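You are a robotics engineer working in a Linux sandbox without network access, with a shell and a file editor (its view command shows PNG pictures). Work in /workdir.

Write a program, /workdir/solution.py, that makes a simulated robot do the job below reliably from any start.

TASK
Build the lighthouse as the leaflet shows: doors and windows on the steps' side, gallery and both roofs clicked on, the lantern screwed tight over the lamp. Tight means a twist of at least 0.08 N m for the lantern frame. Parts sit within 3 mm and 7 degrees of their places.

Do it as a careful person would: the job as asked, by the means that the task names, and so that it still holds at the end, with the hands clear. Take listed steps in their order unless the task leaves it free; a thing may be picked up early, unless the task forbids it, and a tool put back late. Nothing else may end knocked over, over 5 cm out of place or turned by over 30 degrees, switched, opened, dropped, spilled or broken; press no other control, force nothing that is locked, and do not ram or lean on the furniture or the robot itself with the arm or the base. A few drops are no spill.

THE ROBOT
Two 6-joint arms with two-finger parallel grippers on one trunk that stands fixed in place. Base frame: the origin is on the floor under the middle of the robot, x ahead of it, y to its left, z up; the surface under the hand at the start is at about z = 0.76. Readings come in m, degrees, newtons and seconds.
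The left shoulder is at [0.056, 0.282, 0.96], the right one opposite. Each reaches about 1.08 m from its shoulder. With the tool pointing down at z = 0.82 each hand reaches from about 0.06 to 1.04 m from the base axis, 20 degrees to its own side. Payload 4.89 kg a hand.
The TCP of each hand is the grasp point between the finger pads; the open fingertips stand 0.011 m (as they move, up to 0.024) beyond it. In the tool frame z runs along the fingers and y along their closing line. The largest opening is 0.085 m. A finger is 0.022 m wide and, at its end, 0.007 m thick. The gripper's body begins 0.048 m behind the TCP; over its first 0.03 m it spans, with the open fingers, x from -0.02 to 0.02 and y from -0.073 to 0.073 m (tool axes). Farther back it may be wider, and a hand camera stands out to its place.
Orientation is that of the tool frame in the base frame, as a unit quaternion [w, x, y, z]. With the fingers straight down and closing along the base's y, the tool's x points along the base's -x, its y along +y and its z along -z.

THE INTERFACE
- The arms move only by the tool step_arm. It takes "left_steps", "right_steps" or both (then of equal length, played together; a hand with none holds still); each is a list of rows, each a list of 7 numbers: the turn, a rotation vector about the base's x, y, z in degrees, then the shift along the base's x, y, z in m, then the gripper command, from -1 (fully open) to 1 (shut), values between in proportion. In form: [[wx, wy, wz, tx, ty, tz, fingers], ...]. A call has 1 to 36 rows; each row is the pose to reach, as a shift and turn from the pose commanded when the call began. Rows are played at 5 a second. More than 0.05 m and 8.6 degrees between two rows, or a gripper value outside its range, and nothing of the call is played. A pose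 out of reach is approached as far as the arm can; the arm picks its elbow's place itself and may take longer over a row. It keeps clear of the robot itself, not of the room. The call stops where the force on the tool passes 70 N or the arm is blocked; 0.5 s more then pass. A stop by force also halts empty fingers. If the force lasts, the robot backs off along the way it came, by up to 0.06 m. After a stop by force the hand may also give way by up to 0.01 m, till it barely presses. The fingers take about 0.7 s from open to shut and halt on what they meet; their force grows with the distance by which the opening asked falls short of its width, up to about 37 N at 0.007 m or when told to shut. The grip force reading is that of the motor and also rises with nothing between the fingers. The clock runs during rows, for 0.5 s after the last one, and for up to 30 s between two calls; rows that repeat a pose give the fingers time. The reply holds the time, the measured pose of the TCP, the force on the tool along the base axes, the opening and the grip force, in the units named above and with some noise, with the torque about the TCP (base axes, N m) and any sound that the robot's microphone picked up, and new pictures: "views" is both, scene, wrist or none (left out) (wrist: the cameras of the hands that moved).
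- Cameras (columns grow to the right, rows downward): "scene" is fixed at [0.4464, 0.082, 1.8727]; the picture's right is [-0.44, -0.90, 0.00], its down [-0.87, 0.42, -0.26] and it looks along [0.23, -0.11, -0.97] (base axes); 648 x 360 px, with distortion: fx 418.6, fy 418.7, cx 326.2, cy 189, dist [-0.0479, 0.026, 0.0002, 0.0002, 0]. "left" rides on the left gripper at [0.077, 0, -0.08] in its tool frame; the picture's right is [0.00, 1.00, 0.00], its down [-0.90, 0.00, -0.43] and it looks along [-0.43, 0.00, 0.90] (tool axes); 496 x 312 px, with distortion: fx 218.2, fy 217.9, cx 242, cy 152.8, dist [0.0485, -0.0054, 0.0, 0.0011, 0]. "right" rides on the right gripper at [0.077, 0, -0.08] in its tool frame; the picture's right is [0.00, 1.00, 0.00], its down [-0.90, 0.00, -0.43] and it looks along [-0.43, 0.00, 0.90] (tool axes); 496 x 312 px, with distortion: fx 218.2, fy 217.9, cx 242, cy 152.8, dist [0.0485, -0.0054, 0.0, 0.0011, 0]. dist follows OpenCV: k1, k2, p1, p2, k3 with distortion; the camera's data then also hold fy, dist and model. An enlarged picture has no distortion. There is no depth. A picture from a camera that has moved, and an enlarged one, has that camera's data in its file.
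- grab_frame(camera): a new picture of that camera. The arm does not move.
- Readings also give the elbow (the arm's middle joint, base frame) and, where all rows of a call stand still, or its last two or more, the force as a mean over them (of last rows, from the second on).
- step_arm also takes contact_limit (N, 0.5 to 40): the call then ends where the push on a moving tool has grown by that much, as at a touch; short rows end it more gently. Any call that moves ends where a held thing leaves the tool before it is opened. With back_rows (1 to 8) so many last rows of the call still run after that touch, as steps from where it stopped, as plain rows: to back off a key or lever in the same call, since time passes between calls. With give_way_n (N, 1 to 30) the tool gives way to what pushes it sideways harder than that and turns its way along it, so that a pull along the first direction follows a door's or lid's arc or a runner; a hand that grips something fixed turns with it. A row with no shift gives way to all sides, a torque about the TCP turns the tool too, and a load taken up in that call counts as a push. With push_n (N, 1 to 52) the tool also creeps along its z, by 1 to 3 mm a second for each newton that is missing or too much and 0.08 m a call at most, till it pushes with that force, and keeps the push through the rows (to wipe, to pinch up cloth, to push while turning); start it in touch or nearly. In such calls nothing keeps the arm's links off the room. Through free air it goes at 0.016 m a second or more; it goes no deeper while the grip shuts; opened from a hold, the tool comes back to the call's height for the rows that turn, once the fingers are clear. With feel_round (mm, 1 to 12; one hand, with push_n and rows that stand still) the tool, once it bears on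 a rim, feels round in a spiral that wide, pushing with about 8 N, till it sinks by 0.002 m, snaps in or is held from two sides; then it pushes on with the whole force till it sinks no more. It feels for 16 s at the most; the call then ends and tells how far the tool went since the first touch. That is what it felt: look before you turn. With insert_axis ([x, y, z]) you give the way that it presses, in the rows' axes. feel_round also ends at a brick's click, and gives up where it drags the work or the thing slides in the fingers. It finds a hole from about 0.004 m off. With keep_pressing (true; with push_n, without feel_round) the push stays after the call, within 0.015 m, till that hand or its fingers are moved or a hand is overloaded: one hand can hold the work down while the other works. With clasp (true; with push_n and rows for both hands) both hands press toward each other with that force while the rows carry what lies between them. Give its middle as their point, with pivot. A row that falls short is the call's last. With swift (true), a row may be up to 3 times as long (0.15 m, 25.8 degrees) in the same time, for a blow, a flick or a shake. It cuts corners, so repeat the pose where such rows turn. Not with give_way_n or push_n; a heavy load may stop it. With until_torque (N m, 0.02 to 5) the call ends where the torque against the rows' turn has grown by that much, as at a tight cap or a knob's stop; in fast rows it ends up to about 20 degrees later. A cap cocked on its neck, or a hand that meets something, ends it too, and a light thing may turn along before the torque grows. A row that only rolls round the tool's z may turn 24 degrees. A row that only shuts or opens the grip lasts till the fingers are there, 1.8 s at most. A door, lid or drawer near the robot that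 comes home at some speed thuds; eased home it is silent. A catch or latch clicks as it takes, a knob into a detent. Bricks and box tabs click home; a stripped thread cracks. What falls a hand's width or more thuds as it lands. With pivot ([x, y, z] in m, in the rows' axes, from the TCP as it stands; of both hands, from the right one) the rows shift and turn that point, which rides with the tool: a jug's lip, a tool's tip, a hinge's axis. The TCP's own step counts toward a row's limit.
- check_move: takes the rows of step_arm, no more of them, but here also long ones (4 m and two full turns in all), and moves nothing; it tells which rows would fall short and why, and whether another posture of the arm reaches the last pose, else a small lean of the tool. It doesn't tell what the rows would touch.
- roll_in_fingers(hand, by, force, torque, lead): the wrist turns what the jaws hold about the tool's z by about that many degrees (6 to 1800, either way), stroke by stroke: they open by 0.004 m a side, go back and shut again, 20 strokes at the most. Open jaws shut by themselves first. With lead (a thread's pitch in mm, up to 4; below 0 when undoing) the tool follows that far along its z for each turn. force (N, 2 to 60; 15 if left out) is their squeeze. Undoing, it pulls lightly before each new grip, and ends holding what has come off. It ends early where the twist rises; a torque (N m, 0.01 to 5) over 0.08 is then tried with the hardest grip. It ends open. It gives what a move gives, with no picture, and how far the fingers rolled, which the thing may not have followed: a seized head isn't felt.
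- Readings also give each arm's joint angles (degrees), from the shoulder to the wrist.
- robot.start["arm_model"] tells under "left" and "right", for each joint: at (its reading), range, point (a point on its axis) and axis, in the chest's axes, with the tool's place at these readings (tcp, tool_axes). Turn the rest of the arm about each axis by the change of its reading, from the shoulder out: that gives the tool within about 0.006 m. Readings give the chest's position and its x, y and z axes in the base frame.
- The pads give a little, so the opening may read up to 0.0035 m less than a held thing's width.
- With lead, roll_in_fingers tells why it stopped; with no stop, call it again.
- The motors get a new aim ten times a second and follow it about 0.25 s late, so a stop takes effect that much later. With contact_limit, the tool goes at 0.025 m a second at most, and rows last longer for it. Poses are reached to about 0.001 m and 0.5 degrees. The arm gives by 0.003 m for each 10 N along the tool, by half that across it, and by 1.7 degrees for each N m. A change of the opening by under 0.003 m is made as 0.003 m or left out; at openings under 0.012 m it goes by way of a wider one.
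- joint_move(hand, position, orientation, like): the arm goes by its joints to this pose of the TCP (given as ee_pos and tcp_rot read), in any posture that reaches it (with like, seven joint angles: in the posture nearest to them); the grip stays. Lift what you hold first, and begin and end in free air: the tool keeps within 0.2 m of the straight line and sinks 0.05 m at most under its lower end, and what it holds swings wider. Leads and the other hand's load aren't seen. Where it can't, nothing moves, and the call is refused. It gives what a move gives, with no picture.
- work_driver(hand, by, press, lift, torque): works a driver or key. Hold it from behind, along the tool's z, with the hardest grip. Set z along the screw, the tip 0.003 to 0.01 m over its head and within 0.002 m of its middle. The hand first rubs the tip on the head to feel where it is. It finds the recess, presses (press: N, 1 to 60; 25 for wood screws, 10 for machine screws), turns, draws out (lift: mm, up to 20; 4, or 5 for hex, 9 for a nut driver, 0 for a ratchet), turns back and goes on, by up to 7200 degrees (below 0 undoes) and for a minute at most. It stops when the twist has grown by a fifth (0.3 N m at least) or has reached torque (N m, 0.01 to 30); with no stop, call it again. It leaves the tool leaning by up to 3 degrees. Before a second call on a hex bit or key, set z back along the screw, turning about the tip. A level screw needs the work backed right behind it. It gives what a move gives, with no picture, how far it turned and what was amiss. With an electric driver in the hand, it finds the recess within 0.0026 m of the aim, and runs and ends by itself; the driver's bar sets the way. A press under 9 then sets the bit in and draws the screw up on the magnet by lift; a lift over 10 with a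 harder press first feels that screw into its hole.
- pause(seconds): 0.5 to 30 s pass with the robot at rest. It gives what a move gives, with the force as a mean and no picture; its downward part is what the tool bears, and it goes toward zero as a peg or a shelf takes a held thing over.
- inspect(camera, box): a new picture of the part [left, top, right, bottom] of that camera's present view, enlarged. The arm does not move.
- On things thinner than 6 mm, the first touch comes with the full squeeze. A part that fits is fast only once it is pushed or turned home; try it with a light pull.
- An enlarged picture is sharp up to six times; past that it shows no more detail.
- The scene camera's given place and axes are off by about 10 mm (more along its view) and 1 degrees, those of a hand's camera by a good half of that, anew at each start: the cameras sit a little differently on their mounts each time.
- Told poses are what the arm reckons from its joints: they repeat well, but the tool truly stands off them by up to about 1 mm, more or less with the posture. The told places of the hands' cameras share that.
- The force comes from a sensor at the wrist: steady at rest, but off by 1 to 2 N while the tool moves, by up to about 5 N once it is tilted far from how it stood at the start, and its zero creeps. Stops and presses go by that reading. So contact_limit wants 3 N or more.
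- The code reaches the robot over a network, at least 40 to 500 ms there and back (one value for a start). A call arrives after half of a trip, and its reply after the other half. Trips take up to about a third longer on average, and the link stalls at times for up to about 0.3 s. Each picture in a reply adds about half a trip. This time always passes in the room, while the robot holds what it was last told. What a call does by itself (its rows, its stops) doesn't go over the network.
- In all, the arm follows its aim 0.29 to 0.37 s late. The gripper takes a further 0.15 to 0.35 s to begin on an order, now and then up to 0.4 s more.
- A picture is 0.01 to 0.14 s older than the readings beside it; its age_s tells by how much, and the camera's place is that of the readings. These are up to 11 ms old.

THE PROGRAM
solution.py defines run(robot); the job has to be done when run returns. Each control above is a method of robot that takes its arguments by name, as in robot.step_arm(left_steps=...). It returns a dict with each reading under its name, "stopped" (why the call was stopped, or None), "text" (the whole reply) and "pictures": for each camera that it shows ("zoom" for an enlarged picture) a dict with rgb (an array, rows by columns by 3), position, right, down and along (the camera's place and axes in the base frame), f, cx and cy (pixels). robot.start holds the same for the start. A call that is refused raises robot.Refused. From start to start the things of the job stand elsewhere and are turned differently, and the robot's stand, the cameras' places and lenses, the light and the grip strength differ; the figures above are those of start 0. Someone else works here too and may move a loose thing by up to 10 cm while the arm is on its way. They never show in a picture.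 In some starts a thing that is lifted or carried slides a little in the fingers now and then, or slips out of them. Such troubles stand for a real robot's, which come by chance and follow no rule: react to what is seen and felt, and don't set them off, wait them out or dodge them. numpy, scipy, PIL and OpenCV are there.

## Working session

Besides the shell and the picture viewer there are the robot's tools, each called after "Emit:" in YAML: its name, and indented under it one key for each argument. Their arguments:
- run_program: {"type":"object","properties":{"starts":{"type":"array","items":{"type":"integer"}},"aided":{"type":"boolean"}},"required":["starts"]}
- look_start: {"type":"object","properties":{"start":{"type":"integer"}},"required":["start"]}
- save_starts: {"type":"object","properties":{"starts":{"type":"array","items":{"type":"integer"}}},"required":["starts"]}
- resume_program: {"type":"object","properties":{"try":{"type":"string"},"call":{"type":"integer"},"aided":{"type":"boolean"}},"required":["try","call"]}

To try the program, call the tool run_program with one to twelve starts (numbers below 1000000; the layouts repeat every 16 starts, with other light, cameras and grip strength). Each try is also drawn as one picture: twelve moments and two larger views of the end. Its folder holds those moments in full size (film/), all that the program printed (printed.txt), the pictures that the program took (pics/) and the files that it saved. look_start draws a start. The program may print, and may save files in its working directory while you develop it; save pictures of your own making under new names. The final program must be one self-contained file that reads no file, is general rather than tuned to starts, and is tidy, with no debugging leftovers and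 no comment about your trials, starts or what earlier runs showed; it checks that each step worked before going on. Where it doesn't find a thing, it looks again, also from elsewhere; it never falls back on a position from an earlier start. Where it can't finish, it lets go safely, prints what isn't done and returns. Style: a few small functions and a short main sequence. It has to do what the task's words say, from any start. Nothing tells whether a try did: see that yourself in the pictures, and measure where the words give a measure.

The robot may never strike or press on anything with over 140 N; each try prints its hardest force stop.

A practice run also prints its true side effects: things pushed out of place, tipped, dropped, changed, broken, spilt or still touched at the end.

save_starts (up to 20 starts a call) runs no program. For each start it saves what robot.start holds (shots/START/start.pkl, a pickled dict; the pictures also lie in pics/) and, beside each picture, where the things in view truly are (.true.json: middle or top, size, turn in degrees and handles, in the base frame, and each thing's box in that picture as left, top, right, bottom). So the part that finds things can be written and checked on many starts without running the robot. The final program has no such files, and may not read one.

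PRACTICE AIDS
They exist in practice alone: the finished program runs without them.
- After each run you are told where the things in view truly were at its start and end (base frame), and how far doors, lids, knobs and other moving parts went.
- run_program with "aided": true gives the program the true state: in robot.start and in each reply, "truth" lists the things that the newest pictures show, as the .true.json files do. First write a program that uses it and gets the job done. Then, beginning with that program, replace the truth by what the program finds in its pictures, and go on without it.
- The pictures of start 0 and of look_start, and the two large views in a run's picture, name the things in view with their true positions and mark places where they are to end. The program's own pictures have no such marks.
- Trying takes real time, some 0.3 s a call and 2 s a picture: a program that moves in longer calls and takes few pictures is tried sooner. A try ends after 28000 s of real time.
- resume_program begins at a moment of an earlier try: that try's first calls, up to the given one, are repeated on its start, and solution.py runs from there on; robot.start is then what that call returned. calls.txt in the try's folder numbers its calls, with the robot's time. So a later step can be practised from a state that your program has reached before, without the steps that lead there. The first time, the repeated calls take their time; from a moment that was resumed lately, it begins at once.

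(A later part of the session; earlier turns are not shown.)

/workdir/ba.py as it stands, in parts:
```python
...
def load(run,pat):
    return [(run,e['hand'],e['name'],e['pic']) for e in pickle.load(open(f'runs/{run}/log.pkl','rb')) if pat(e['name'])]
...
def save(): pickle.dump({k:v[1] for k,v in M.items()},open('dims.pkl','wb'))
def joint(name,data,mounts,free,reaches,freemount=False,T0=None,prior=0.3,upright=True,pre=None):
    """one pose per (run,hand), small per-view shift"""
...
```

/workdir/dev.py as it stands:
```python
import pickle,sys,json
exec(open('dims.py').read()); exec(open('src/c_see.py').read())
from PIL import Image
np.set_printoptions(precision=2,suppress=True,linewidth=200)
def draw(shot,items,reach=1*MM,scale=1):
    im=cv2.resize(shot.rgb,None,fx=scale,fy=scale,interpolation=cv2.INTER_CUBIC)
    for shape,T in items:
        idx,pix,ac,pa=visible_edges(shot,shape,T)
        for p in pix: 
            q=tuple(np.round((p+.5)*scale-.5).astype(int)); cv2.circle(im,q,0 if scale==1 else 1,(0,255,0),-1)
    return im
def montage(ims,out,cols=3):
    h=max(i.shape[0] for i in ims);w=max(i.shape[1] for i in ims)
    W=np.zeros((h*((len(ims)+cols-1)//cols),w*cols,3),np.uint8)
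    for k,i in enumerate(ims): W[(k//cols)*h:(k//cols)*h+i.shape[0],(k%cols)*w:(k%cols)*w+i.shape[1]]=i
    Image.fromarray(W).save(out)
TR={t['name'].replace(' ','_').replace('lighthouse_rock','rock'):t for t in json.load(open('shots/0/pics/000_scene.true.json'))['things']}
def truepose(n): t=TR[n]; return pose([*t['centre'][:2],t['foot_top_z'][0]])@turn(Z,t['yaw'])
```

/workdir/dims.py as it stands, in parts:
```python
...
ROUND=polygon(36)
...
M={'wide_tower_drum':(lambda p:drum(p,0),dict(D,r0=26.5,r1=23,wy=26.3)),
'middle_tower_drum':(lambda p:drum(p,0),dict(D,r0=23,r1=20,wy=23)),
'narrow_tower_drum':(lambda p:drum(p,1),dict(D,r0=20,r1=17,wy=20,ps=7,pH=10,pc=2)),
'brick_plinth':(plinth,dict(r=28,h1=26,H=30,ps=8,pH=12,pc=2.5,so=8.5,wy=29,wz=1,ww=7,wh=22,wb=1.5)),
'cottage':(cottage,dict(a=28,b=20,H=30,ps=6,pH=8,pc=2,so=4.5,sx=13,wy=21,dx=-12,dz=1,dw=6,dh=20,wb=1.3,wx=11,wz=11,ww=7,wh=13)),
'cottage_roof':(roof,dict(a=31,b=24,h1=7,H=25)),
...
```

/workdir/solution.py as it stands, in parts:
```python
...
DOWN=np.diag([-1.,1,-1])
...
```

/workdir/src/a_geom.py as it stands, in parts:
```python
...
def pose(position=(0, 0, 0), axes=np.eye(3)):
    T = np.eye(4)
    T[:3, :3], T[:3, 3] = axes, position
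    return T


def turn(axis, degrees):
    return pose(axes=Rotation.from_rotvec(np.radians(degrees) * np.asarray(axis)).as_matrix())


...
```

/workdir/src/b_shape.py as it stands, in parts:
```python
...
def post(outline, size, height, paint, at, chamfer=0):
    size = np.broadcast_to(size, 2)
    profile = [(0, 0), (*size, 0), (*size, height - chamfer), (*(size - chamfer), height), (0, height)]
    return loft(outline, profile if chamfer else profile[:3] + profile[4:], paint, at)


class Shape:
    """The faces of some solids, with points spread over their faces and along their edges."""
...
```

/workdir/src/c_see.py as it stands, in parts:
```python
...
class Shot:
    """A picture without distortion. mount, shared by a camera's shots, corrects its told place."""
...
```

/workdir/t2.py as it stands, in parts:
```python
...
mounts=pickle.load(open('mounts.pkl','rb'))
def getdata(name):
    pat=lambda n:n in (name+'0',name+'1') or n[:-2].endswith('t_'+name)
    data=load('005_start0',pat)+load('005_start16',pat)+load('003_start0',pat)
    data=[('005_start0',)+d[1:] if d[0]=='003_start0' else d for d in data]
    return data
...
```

View /workdir/v/a.png

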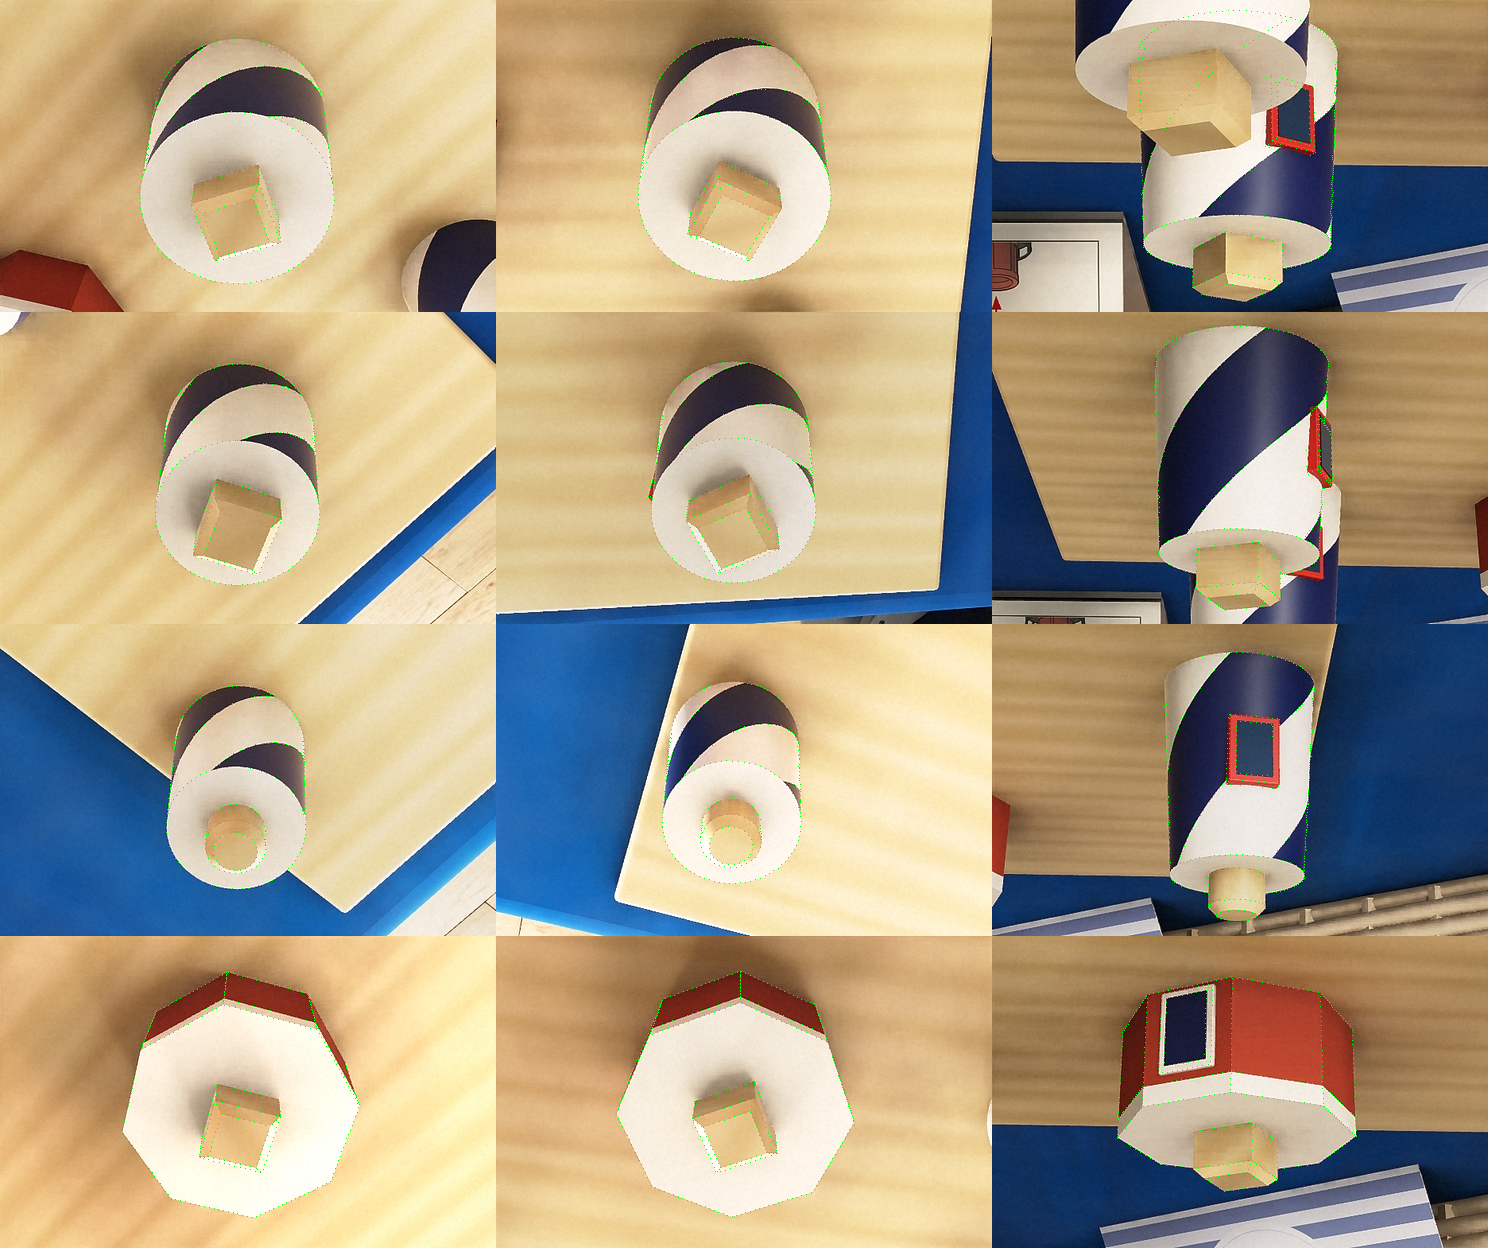

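```bash
cd /workdir; python3 t2.py cottage cottage_roof gallery; cp v/a.png v/b.png; python3 t2.py little_lamp lantern_frame pointed_lantern_roof
```

```text
cottage {'a': 28.03, 'b': 20.04, 'H': 29.57, 'ps': 6.02, 'pH': 8.11, 'pc': 1.99, 'so': 4.5, 'sx': 13.0, 'wy': 21.3, 'dx': -12.48, 'dz': 0.56, 'dw': 5.89, 'dh': 20.04, 'wb': 0.5, 'wx': 9.23, 'wz': 11.35, 'ww': 4.6, 'wh': 13.45}
  med [0.09 0.68] off [0.05 0.06 0.03]
   ('005_start0', 'right') [ 734.42 -408.06  769.41] [ -0.    -0.   125.53]
   ('005_start16', 'right') [ 735.15 -407.89  769.88] [ -0.    -0.   125.29]
cottage_roof {'a': 31.05, 'b': 23.94, 'h1': 7.87, 'H': 24.77}
  med [0.05 0.84] off [0.08 0.11 0.04]
   ('005_start0', 'right') [ 725.89 -320.37  769.33] [  0.    -0.   156.79]
   ('005_start16', 'right') [ 726.75 -320.17  770.03] [  0.    -0.   156.59]
gallery {'R': 27.5, 'so': 7.5, 'r0': 17.04, 'h1': 10.94, 'h2': 19.87, 'ci': 8.58, 'co': 11.17, 'ch': 25.98, 'rr': 26.19, 'rt': 0.5, 'rz': 28.68}
  med [0.11 0.59] off [0.05 0.09 0.06]
   ('005_start0', 'right') [ 716.66 -147.45  769.37] [  0.    -0.   118.47]
   ('005_start16', 'right') [ 717.49 -147.48  770.03] [  0.    -0.   121.91]
little_lamp {'r': 7.95, 'H': 23.94, 'c': 0.78, 'f0': 2.95, 'f1': 5.38, 'z1': 28.12, 'f2': 4.59, 'z2': 31.85, 'top': 37.42}
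  med [0.13 0.61] off [0.04 0.08 0.02]
   ('005_start0', 'right') [ 656.54 -346.21  769.32] [-0.   -0.   42.76]
   ('005_start16', 'right') [ 657.24 -346.18  769.68] [-0.   -0.   50.24]
lantern_frame {'bi': 12.13, 'bo': 16.52, 'bh': 7.83, 'ti': 12.12, 'to': 16.58, 'tz': 31.11, 'H': 35.86, 'br': 1.1, 'bR': 15.27}
  med [0.14 0.6 ] off [0.08 0.14 0.06]
   ('005_start0', 'right') [ 811.08 -392.7   769.31] [  -0.     -0.   -172.67]
   ('005_start16', 'right') [ 811.74 -392.5   769.88] [   0.     -0.   -172.95]
pointed_lantern_roof {'R': 20.43, 'd': 7.0, 'ri': 17.0, 'h1': 9.87, 'r2': 4.19, 'h2': 23.47, 'r3': 2.17, 'h3': 26.91, 'r4': 4.23, 'h4': 30.66, 'H': 37.69}
  med [0.06 0.68] off [0.07 0.08 0.04]
   ('005_start0', 'right') [ 732.9  -221.02  769.49] [-0.    0.   16.42]
   ('005_start16', 'right') [ 733.8  -221.08  770.14] [ 0.    0.   19.47]
```

View /workdir/v/b.png

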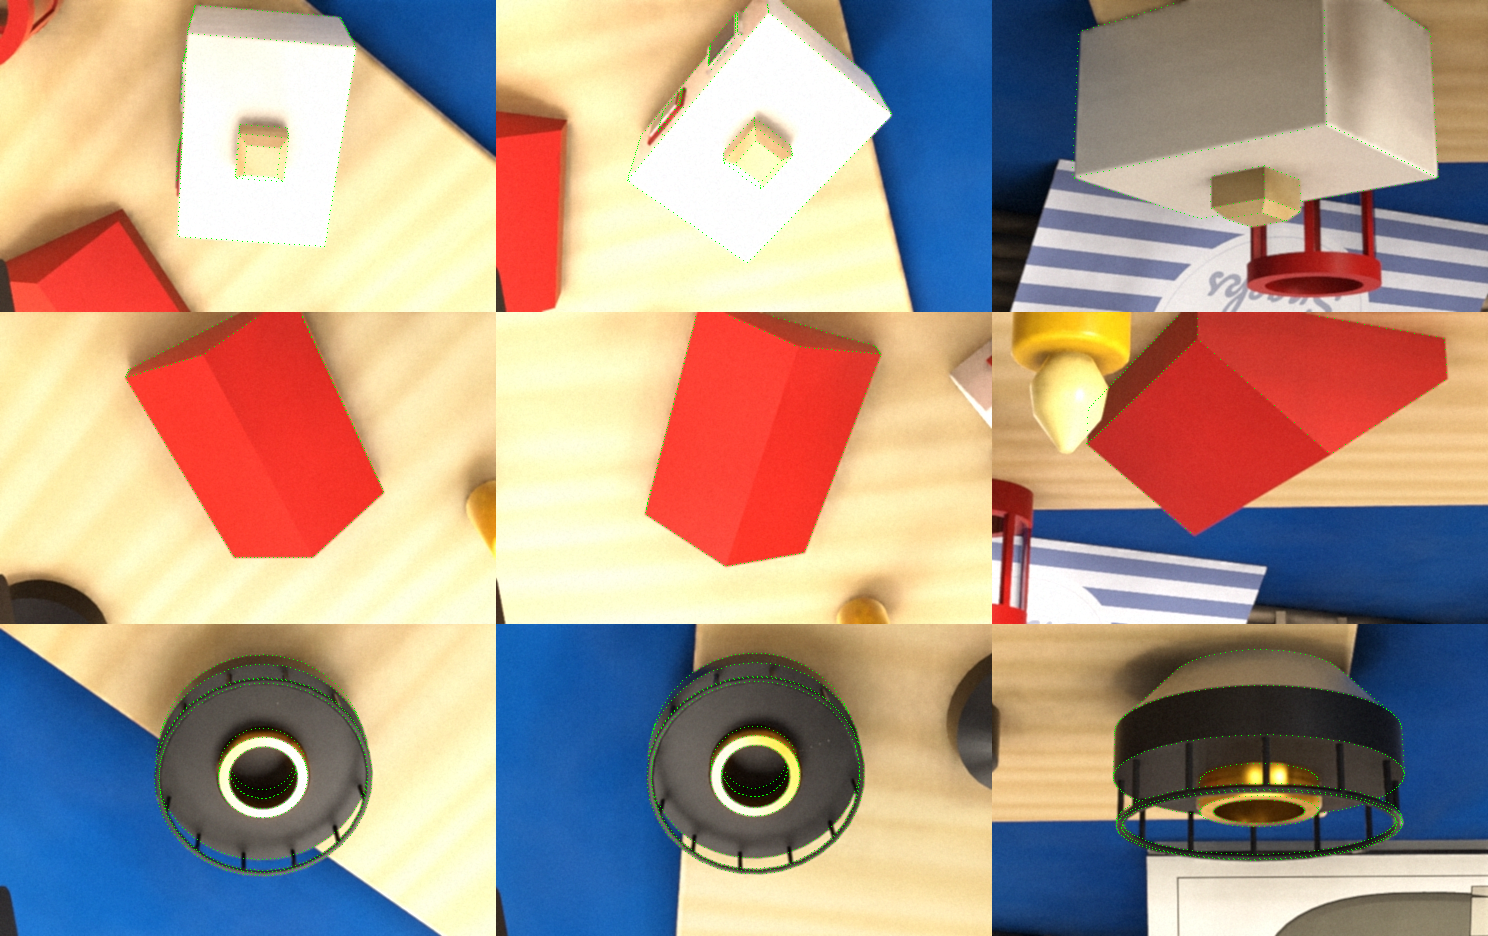

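View /workdir/v/a.png

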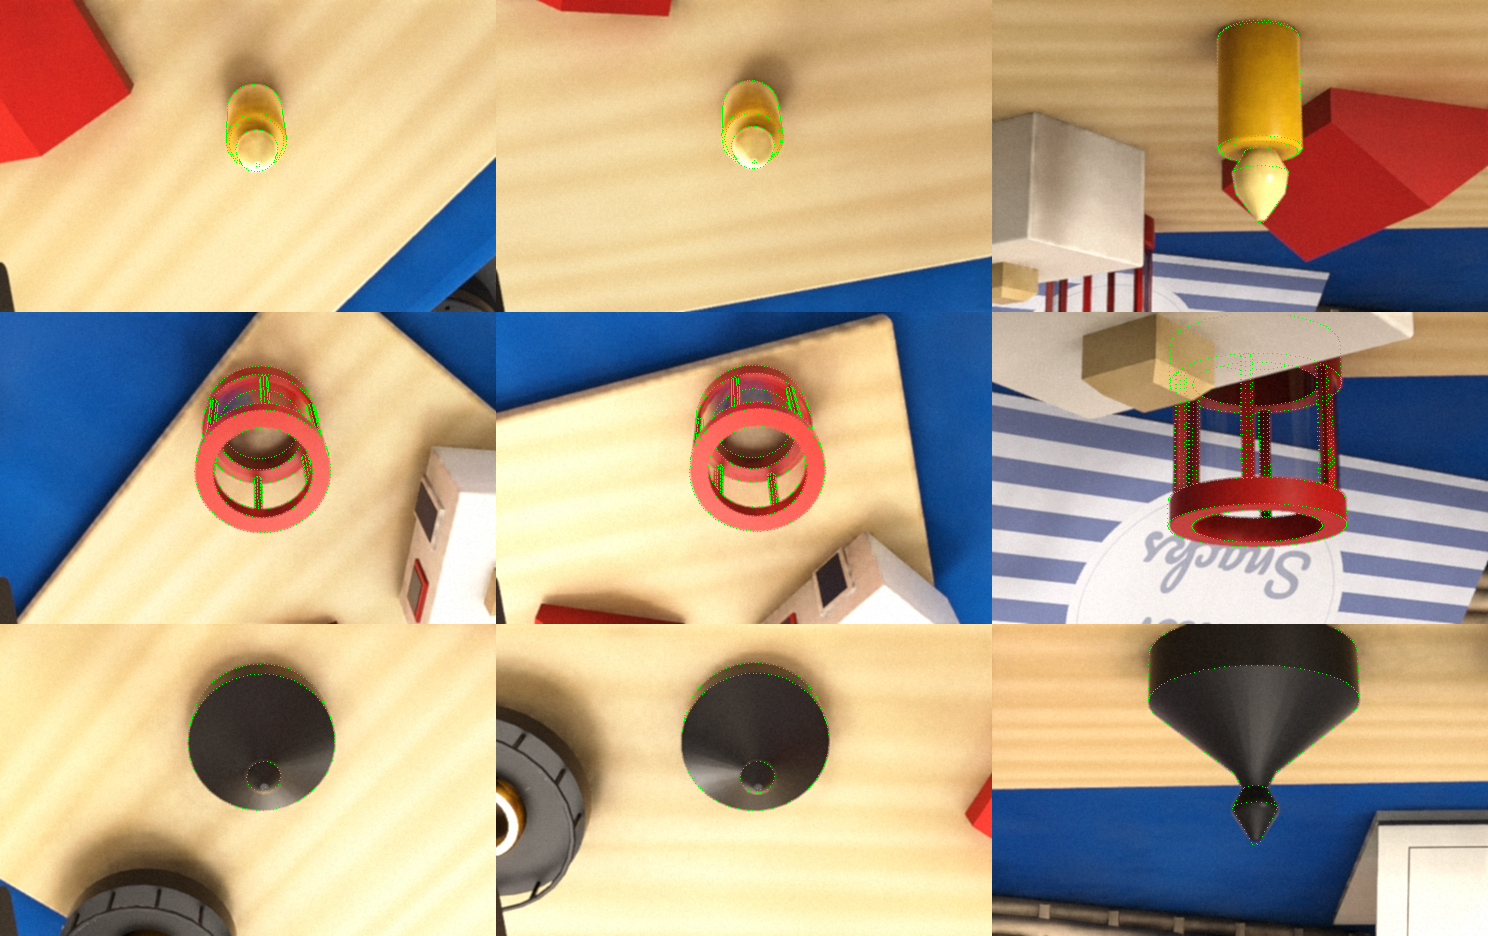

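```bash
cd /workdir
cat > t3.py <<'EOF'
exec(open('t2.py').read().split("if __name__")[0])
name='cottage'; f,p=M[name]; p.update(wb=1.5,wx=11,ww=7,wz=10.5,wh=14,dw=6.5,dh=21)
pat=lambda n:n in('right_lantern_frame_1','right_lantern_frame_2','right_cottage_2','right_cottage_roof_1','right_little_lamp_1')
data=getdata(name)+load('005_start0',pat)+load('005_start16',pat)
data=[d for d in data if 'roof' not in d[2] and 'lamp' not in d[2]]
S,shots,Ts=joint(name,data,mounts,['dx','dz','dw','dh','wx','wz','ww','wh','wy','H'],(4,3,2,2,2,1.5,1.5,1,1,1,.7,.7,.7,.5,.5))
ims=[draw(shots[i],[(S,Ts[i])],scale=2)[300:,500:] for i in (-5,-6)]
save()
def tip(w): return np.sqrt(57.15**2-(w/2-5.3)**2)-32.6
def handsolids(w):
    t=tip(w); out=[]
    for s in (1,-1):
        out+=[post(SQUARE,(11,3.7),37.5,'s',(0,s*(w/2+3.7),t-37.5)),post(SQUARE,(7.5,3.5),33,'k',(0,s*(w/2+11),t-37.5))]
        out+=[post(SQUARE,(19,12),20,'k',(0,s*(w/2+15),t-57))]
    out+=[post(SQUARE,(20,73),30,'k',(0,0,-78)),post(ROUND,38,70,'k',(0,0,-142)),post(SQUARE,(17,20),36,'k',(85,0,-105))]
    return out
L={e['name']:e for e in pickle.load(open('runs/006_start0/log.pkl','rb'))}
for n,az,w in (('grip0',0,85),('grip1',90,85),('tips2',90,42.5),('tips3',90,0)):
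    s=Shot(L[n]['pic'],mounts['005_start0','left']); T=pose([.58,0,.98])@turn(Z,az)@DOWN
    ims.append(draw(s,[(Shape([x]),T) for x in handsolids(w)],scale=1.5))
montage(ims,'v/a.png',2)
EOF
python3 t3.py
```

```text
cottage {'a': 28.03, 'b': 20.04, 'H': 29.48, 'ps': 6.02, 'pH': 8.11, 'pc': 1.99, 'so': 4.5, 'sx': 13.0, 'wy': 21.33, 'dx': -12.05, 'dz': 0.11, 'dw': 6.77, 'dh': 20.73, 'wb': 1.5, 'wx': 9.56, 'wz': 10.76, 'ww': 4.83, 'wh': 14.03}
  med [0.1  0.61] off [0.07 0.08 0.05]
   ('005_start0', 'right') [ 734.4  -408.13  769.57] [ -0.    -0.   125.52]
   ('005_start16', 'right') [ 735.09 -407.85  770.03] [ -0.    -0.   125.27]
```

View /workdir/v/a.png

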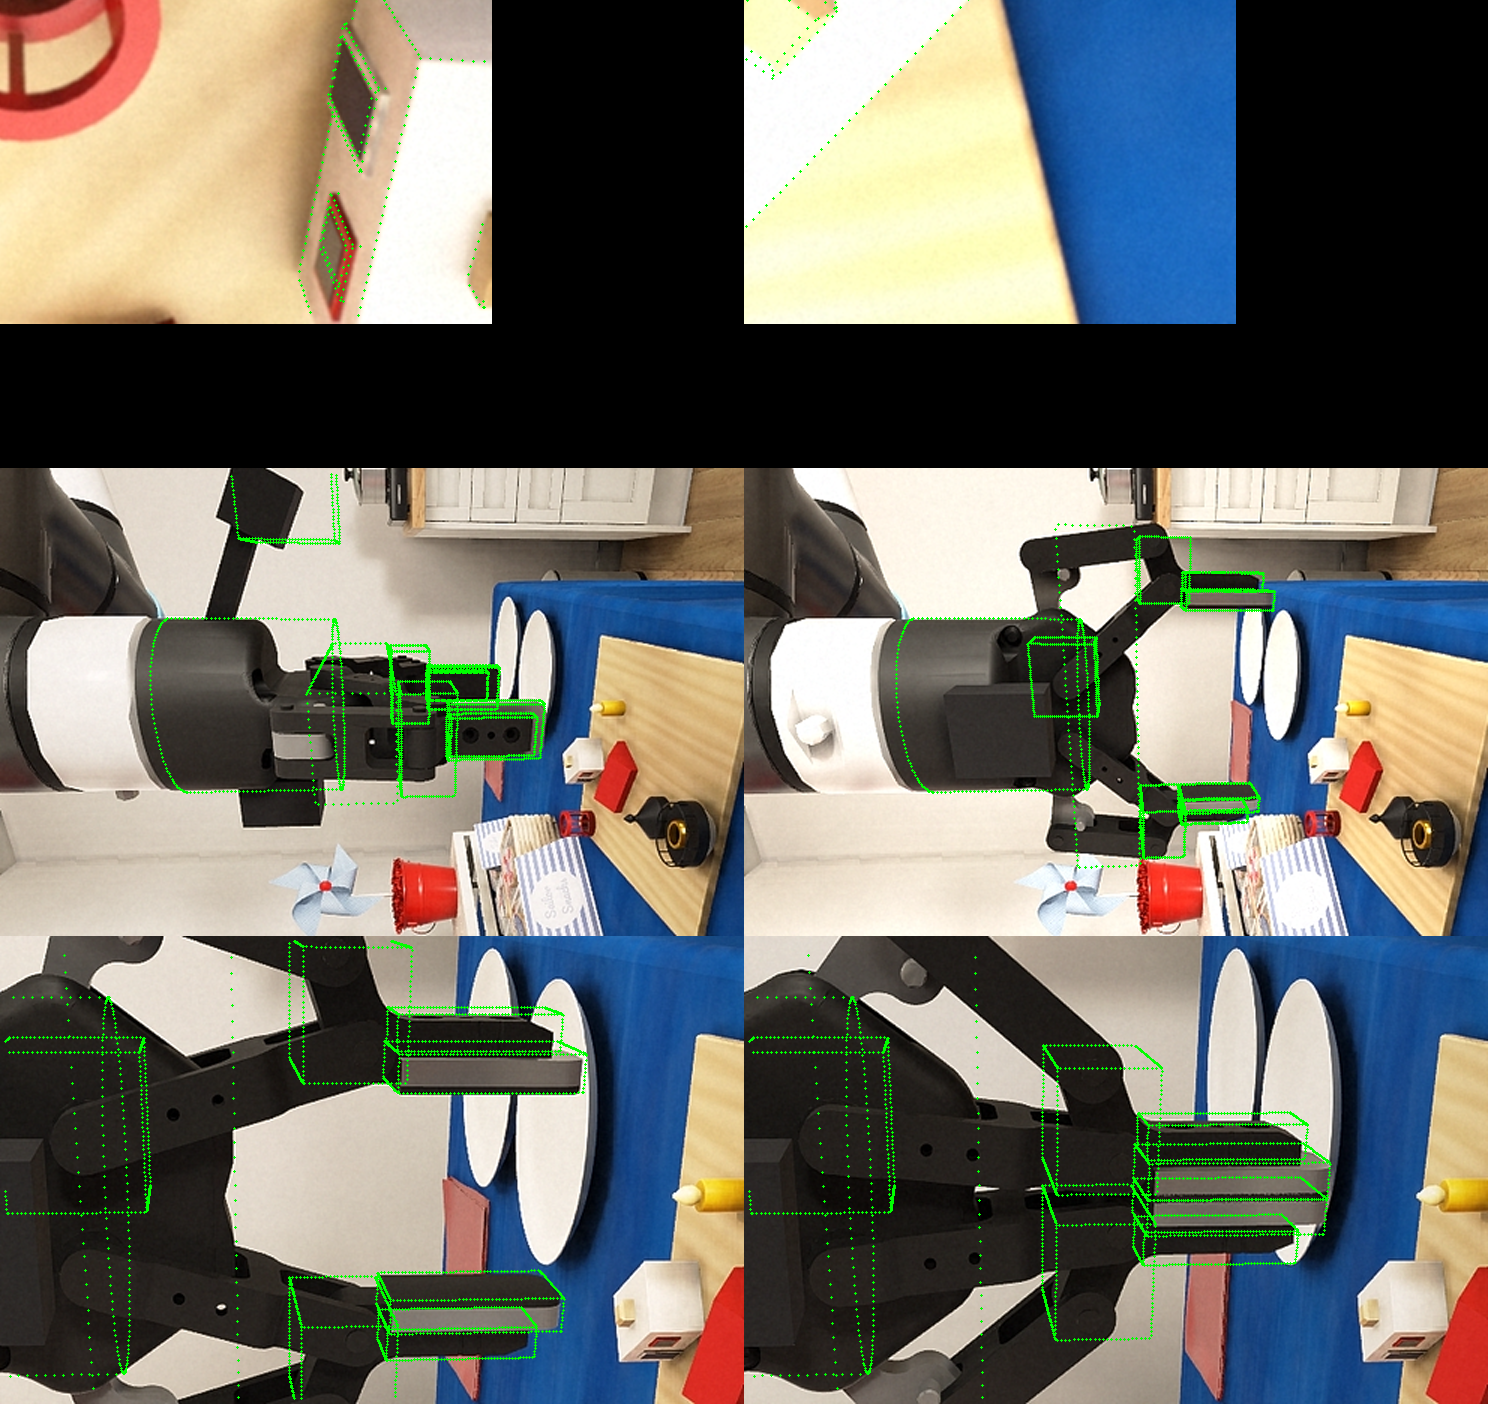

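```bash
cd /workdir; ls -la; wc -l src/*.py *.py
```

```text
total 88
drwxr-xr-x  8 agent agent 4096 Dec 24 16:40 .
drwxr-xr-x 22 root  root  4096 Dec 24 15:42 ..
-rw-r--r--  1 agent agent 5577 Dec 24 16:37 ba.py
-rw-r--r--  1 agent agent 1045 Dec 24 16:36 dev.py
-rw-r--r--  1 agent agent 3516 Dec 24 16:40 dims.pkl
-rw-r--r--  1 agent agent 4160 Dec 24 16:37 dims.py
-rw-r--r--  1 agent agent 2017 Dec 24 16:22 lib0.py
-rw-r--r--  1 agent agent  896 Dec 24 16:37 mounts.pkl
drwxr-xr-x  2 agent agent 4096 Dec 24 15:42 pics
drwxr-xr-x  7 agent agent 4096 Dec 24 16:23 runs
drwxr-xr-x 38 agent agent 4096 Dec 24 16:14 shots
-rw-r--r--  1 agent agent 4066 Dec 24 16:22 solution.py
drwxr-xr-x  2 agent agent 4096 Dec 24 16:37 src
drwxr-xr-x  3 agent agent 4096 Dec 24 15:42 start0
-rw-r--r--  1 agent agent  755 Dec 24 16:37 t1.py
-rw-r--r--  1 agent agent 1293 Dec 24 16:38 t2.py
-rw-r--r--  1 agent agent 1383 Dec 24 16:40 t3.py
-rw-r--r--  1 agent agent  723 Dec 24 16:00 tile.py
drwxr-xr-x  2 agent agent 4096 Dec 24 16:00 v
   41 src/a_geom.py
   79 src/b_shape.py
  105 src/c_see.py
   88 ba.py
   18 dev.py
   52 dims.py
   38 lib0.py
   76 solution.py
   10 t1.py
   26 t2.py
   21 t3.py
   14 tile.py
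  568 total
```

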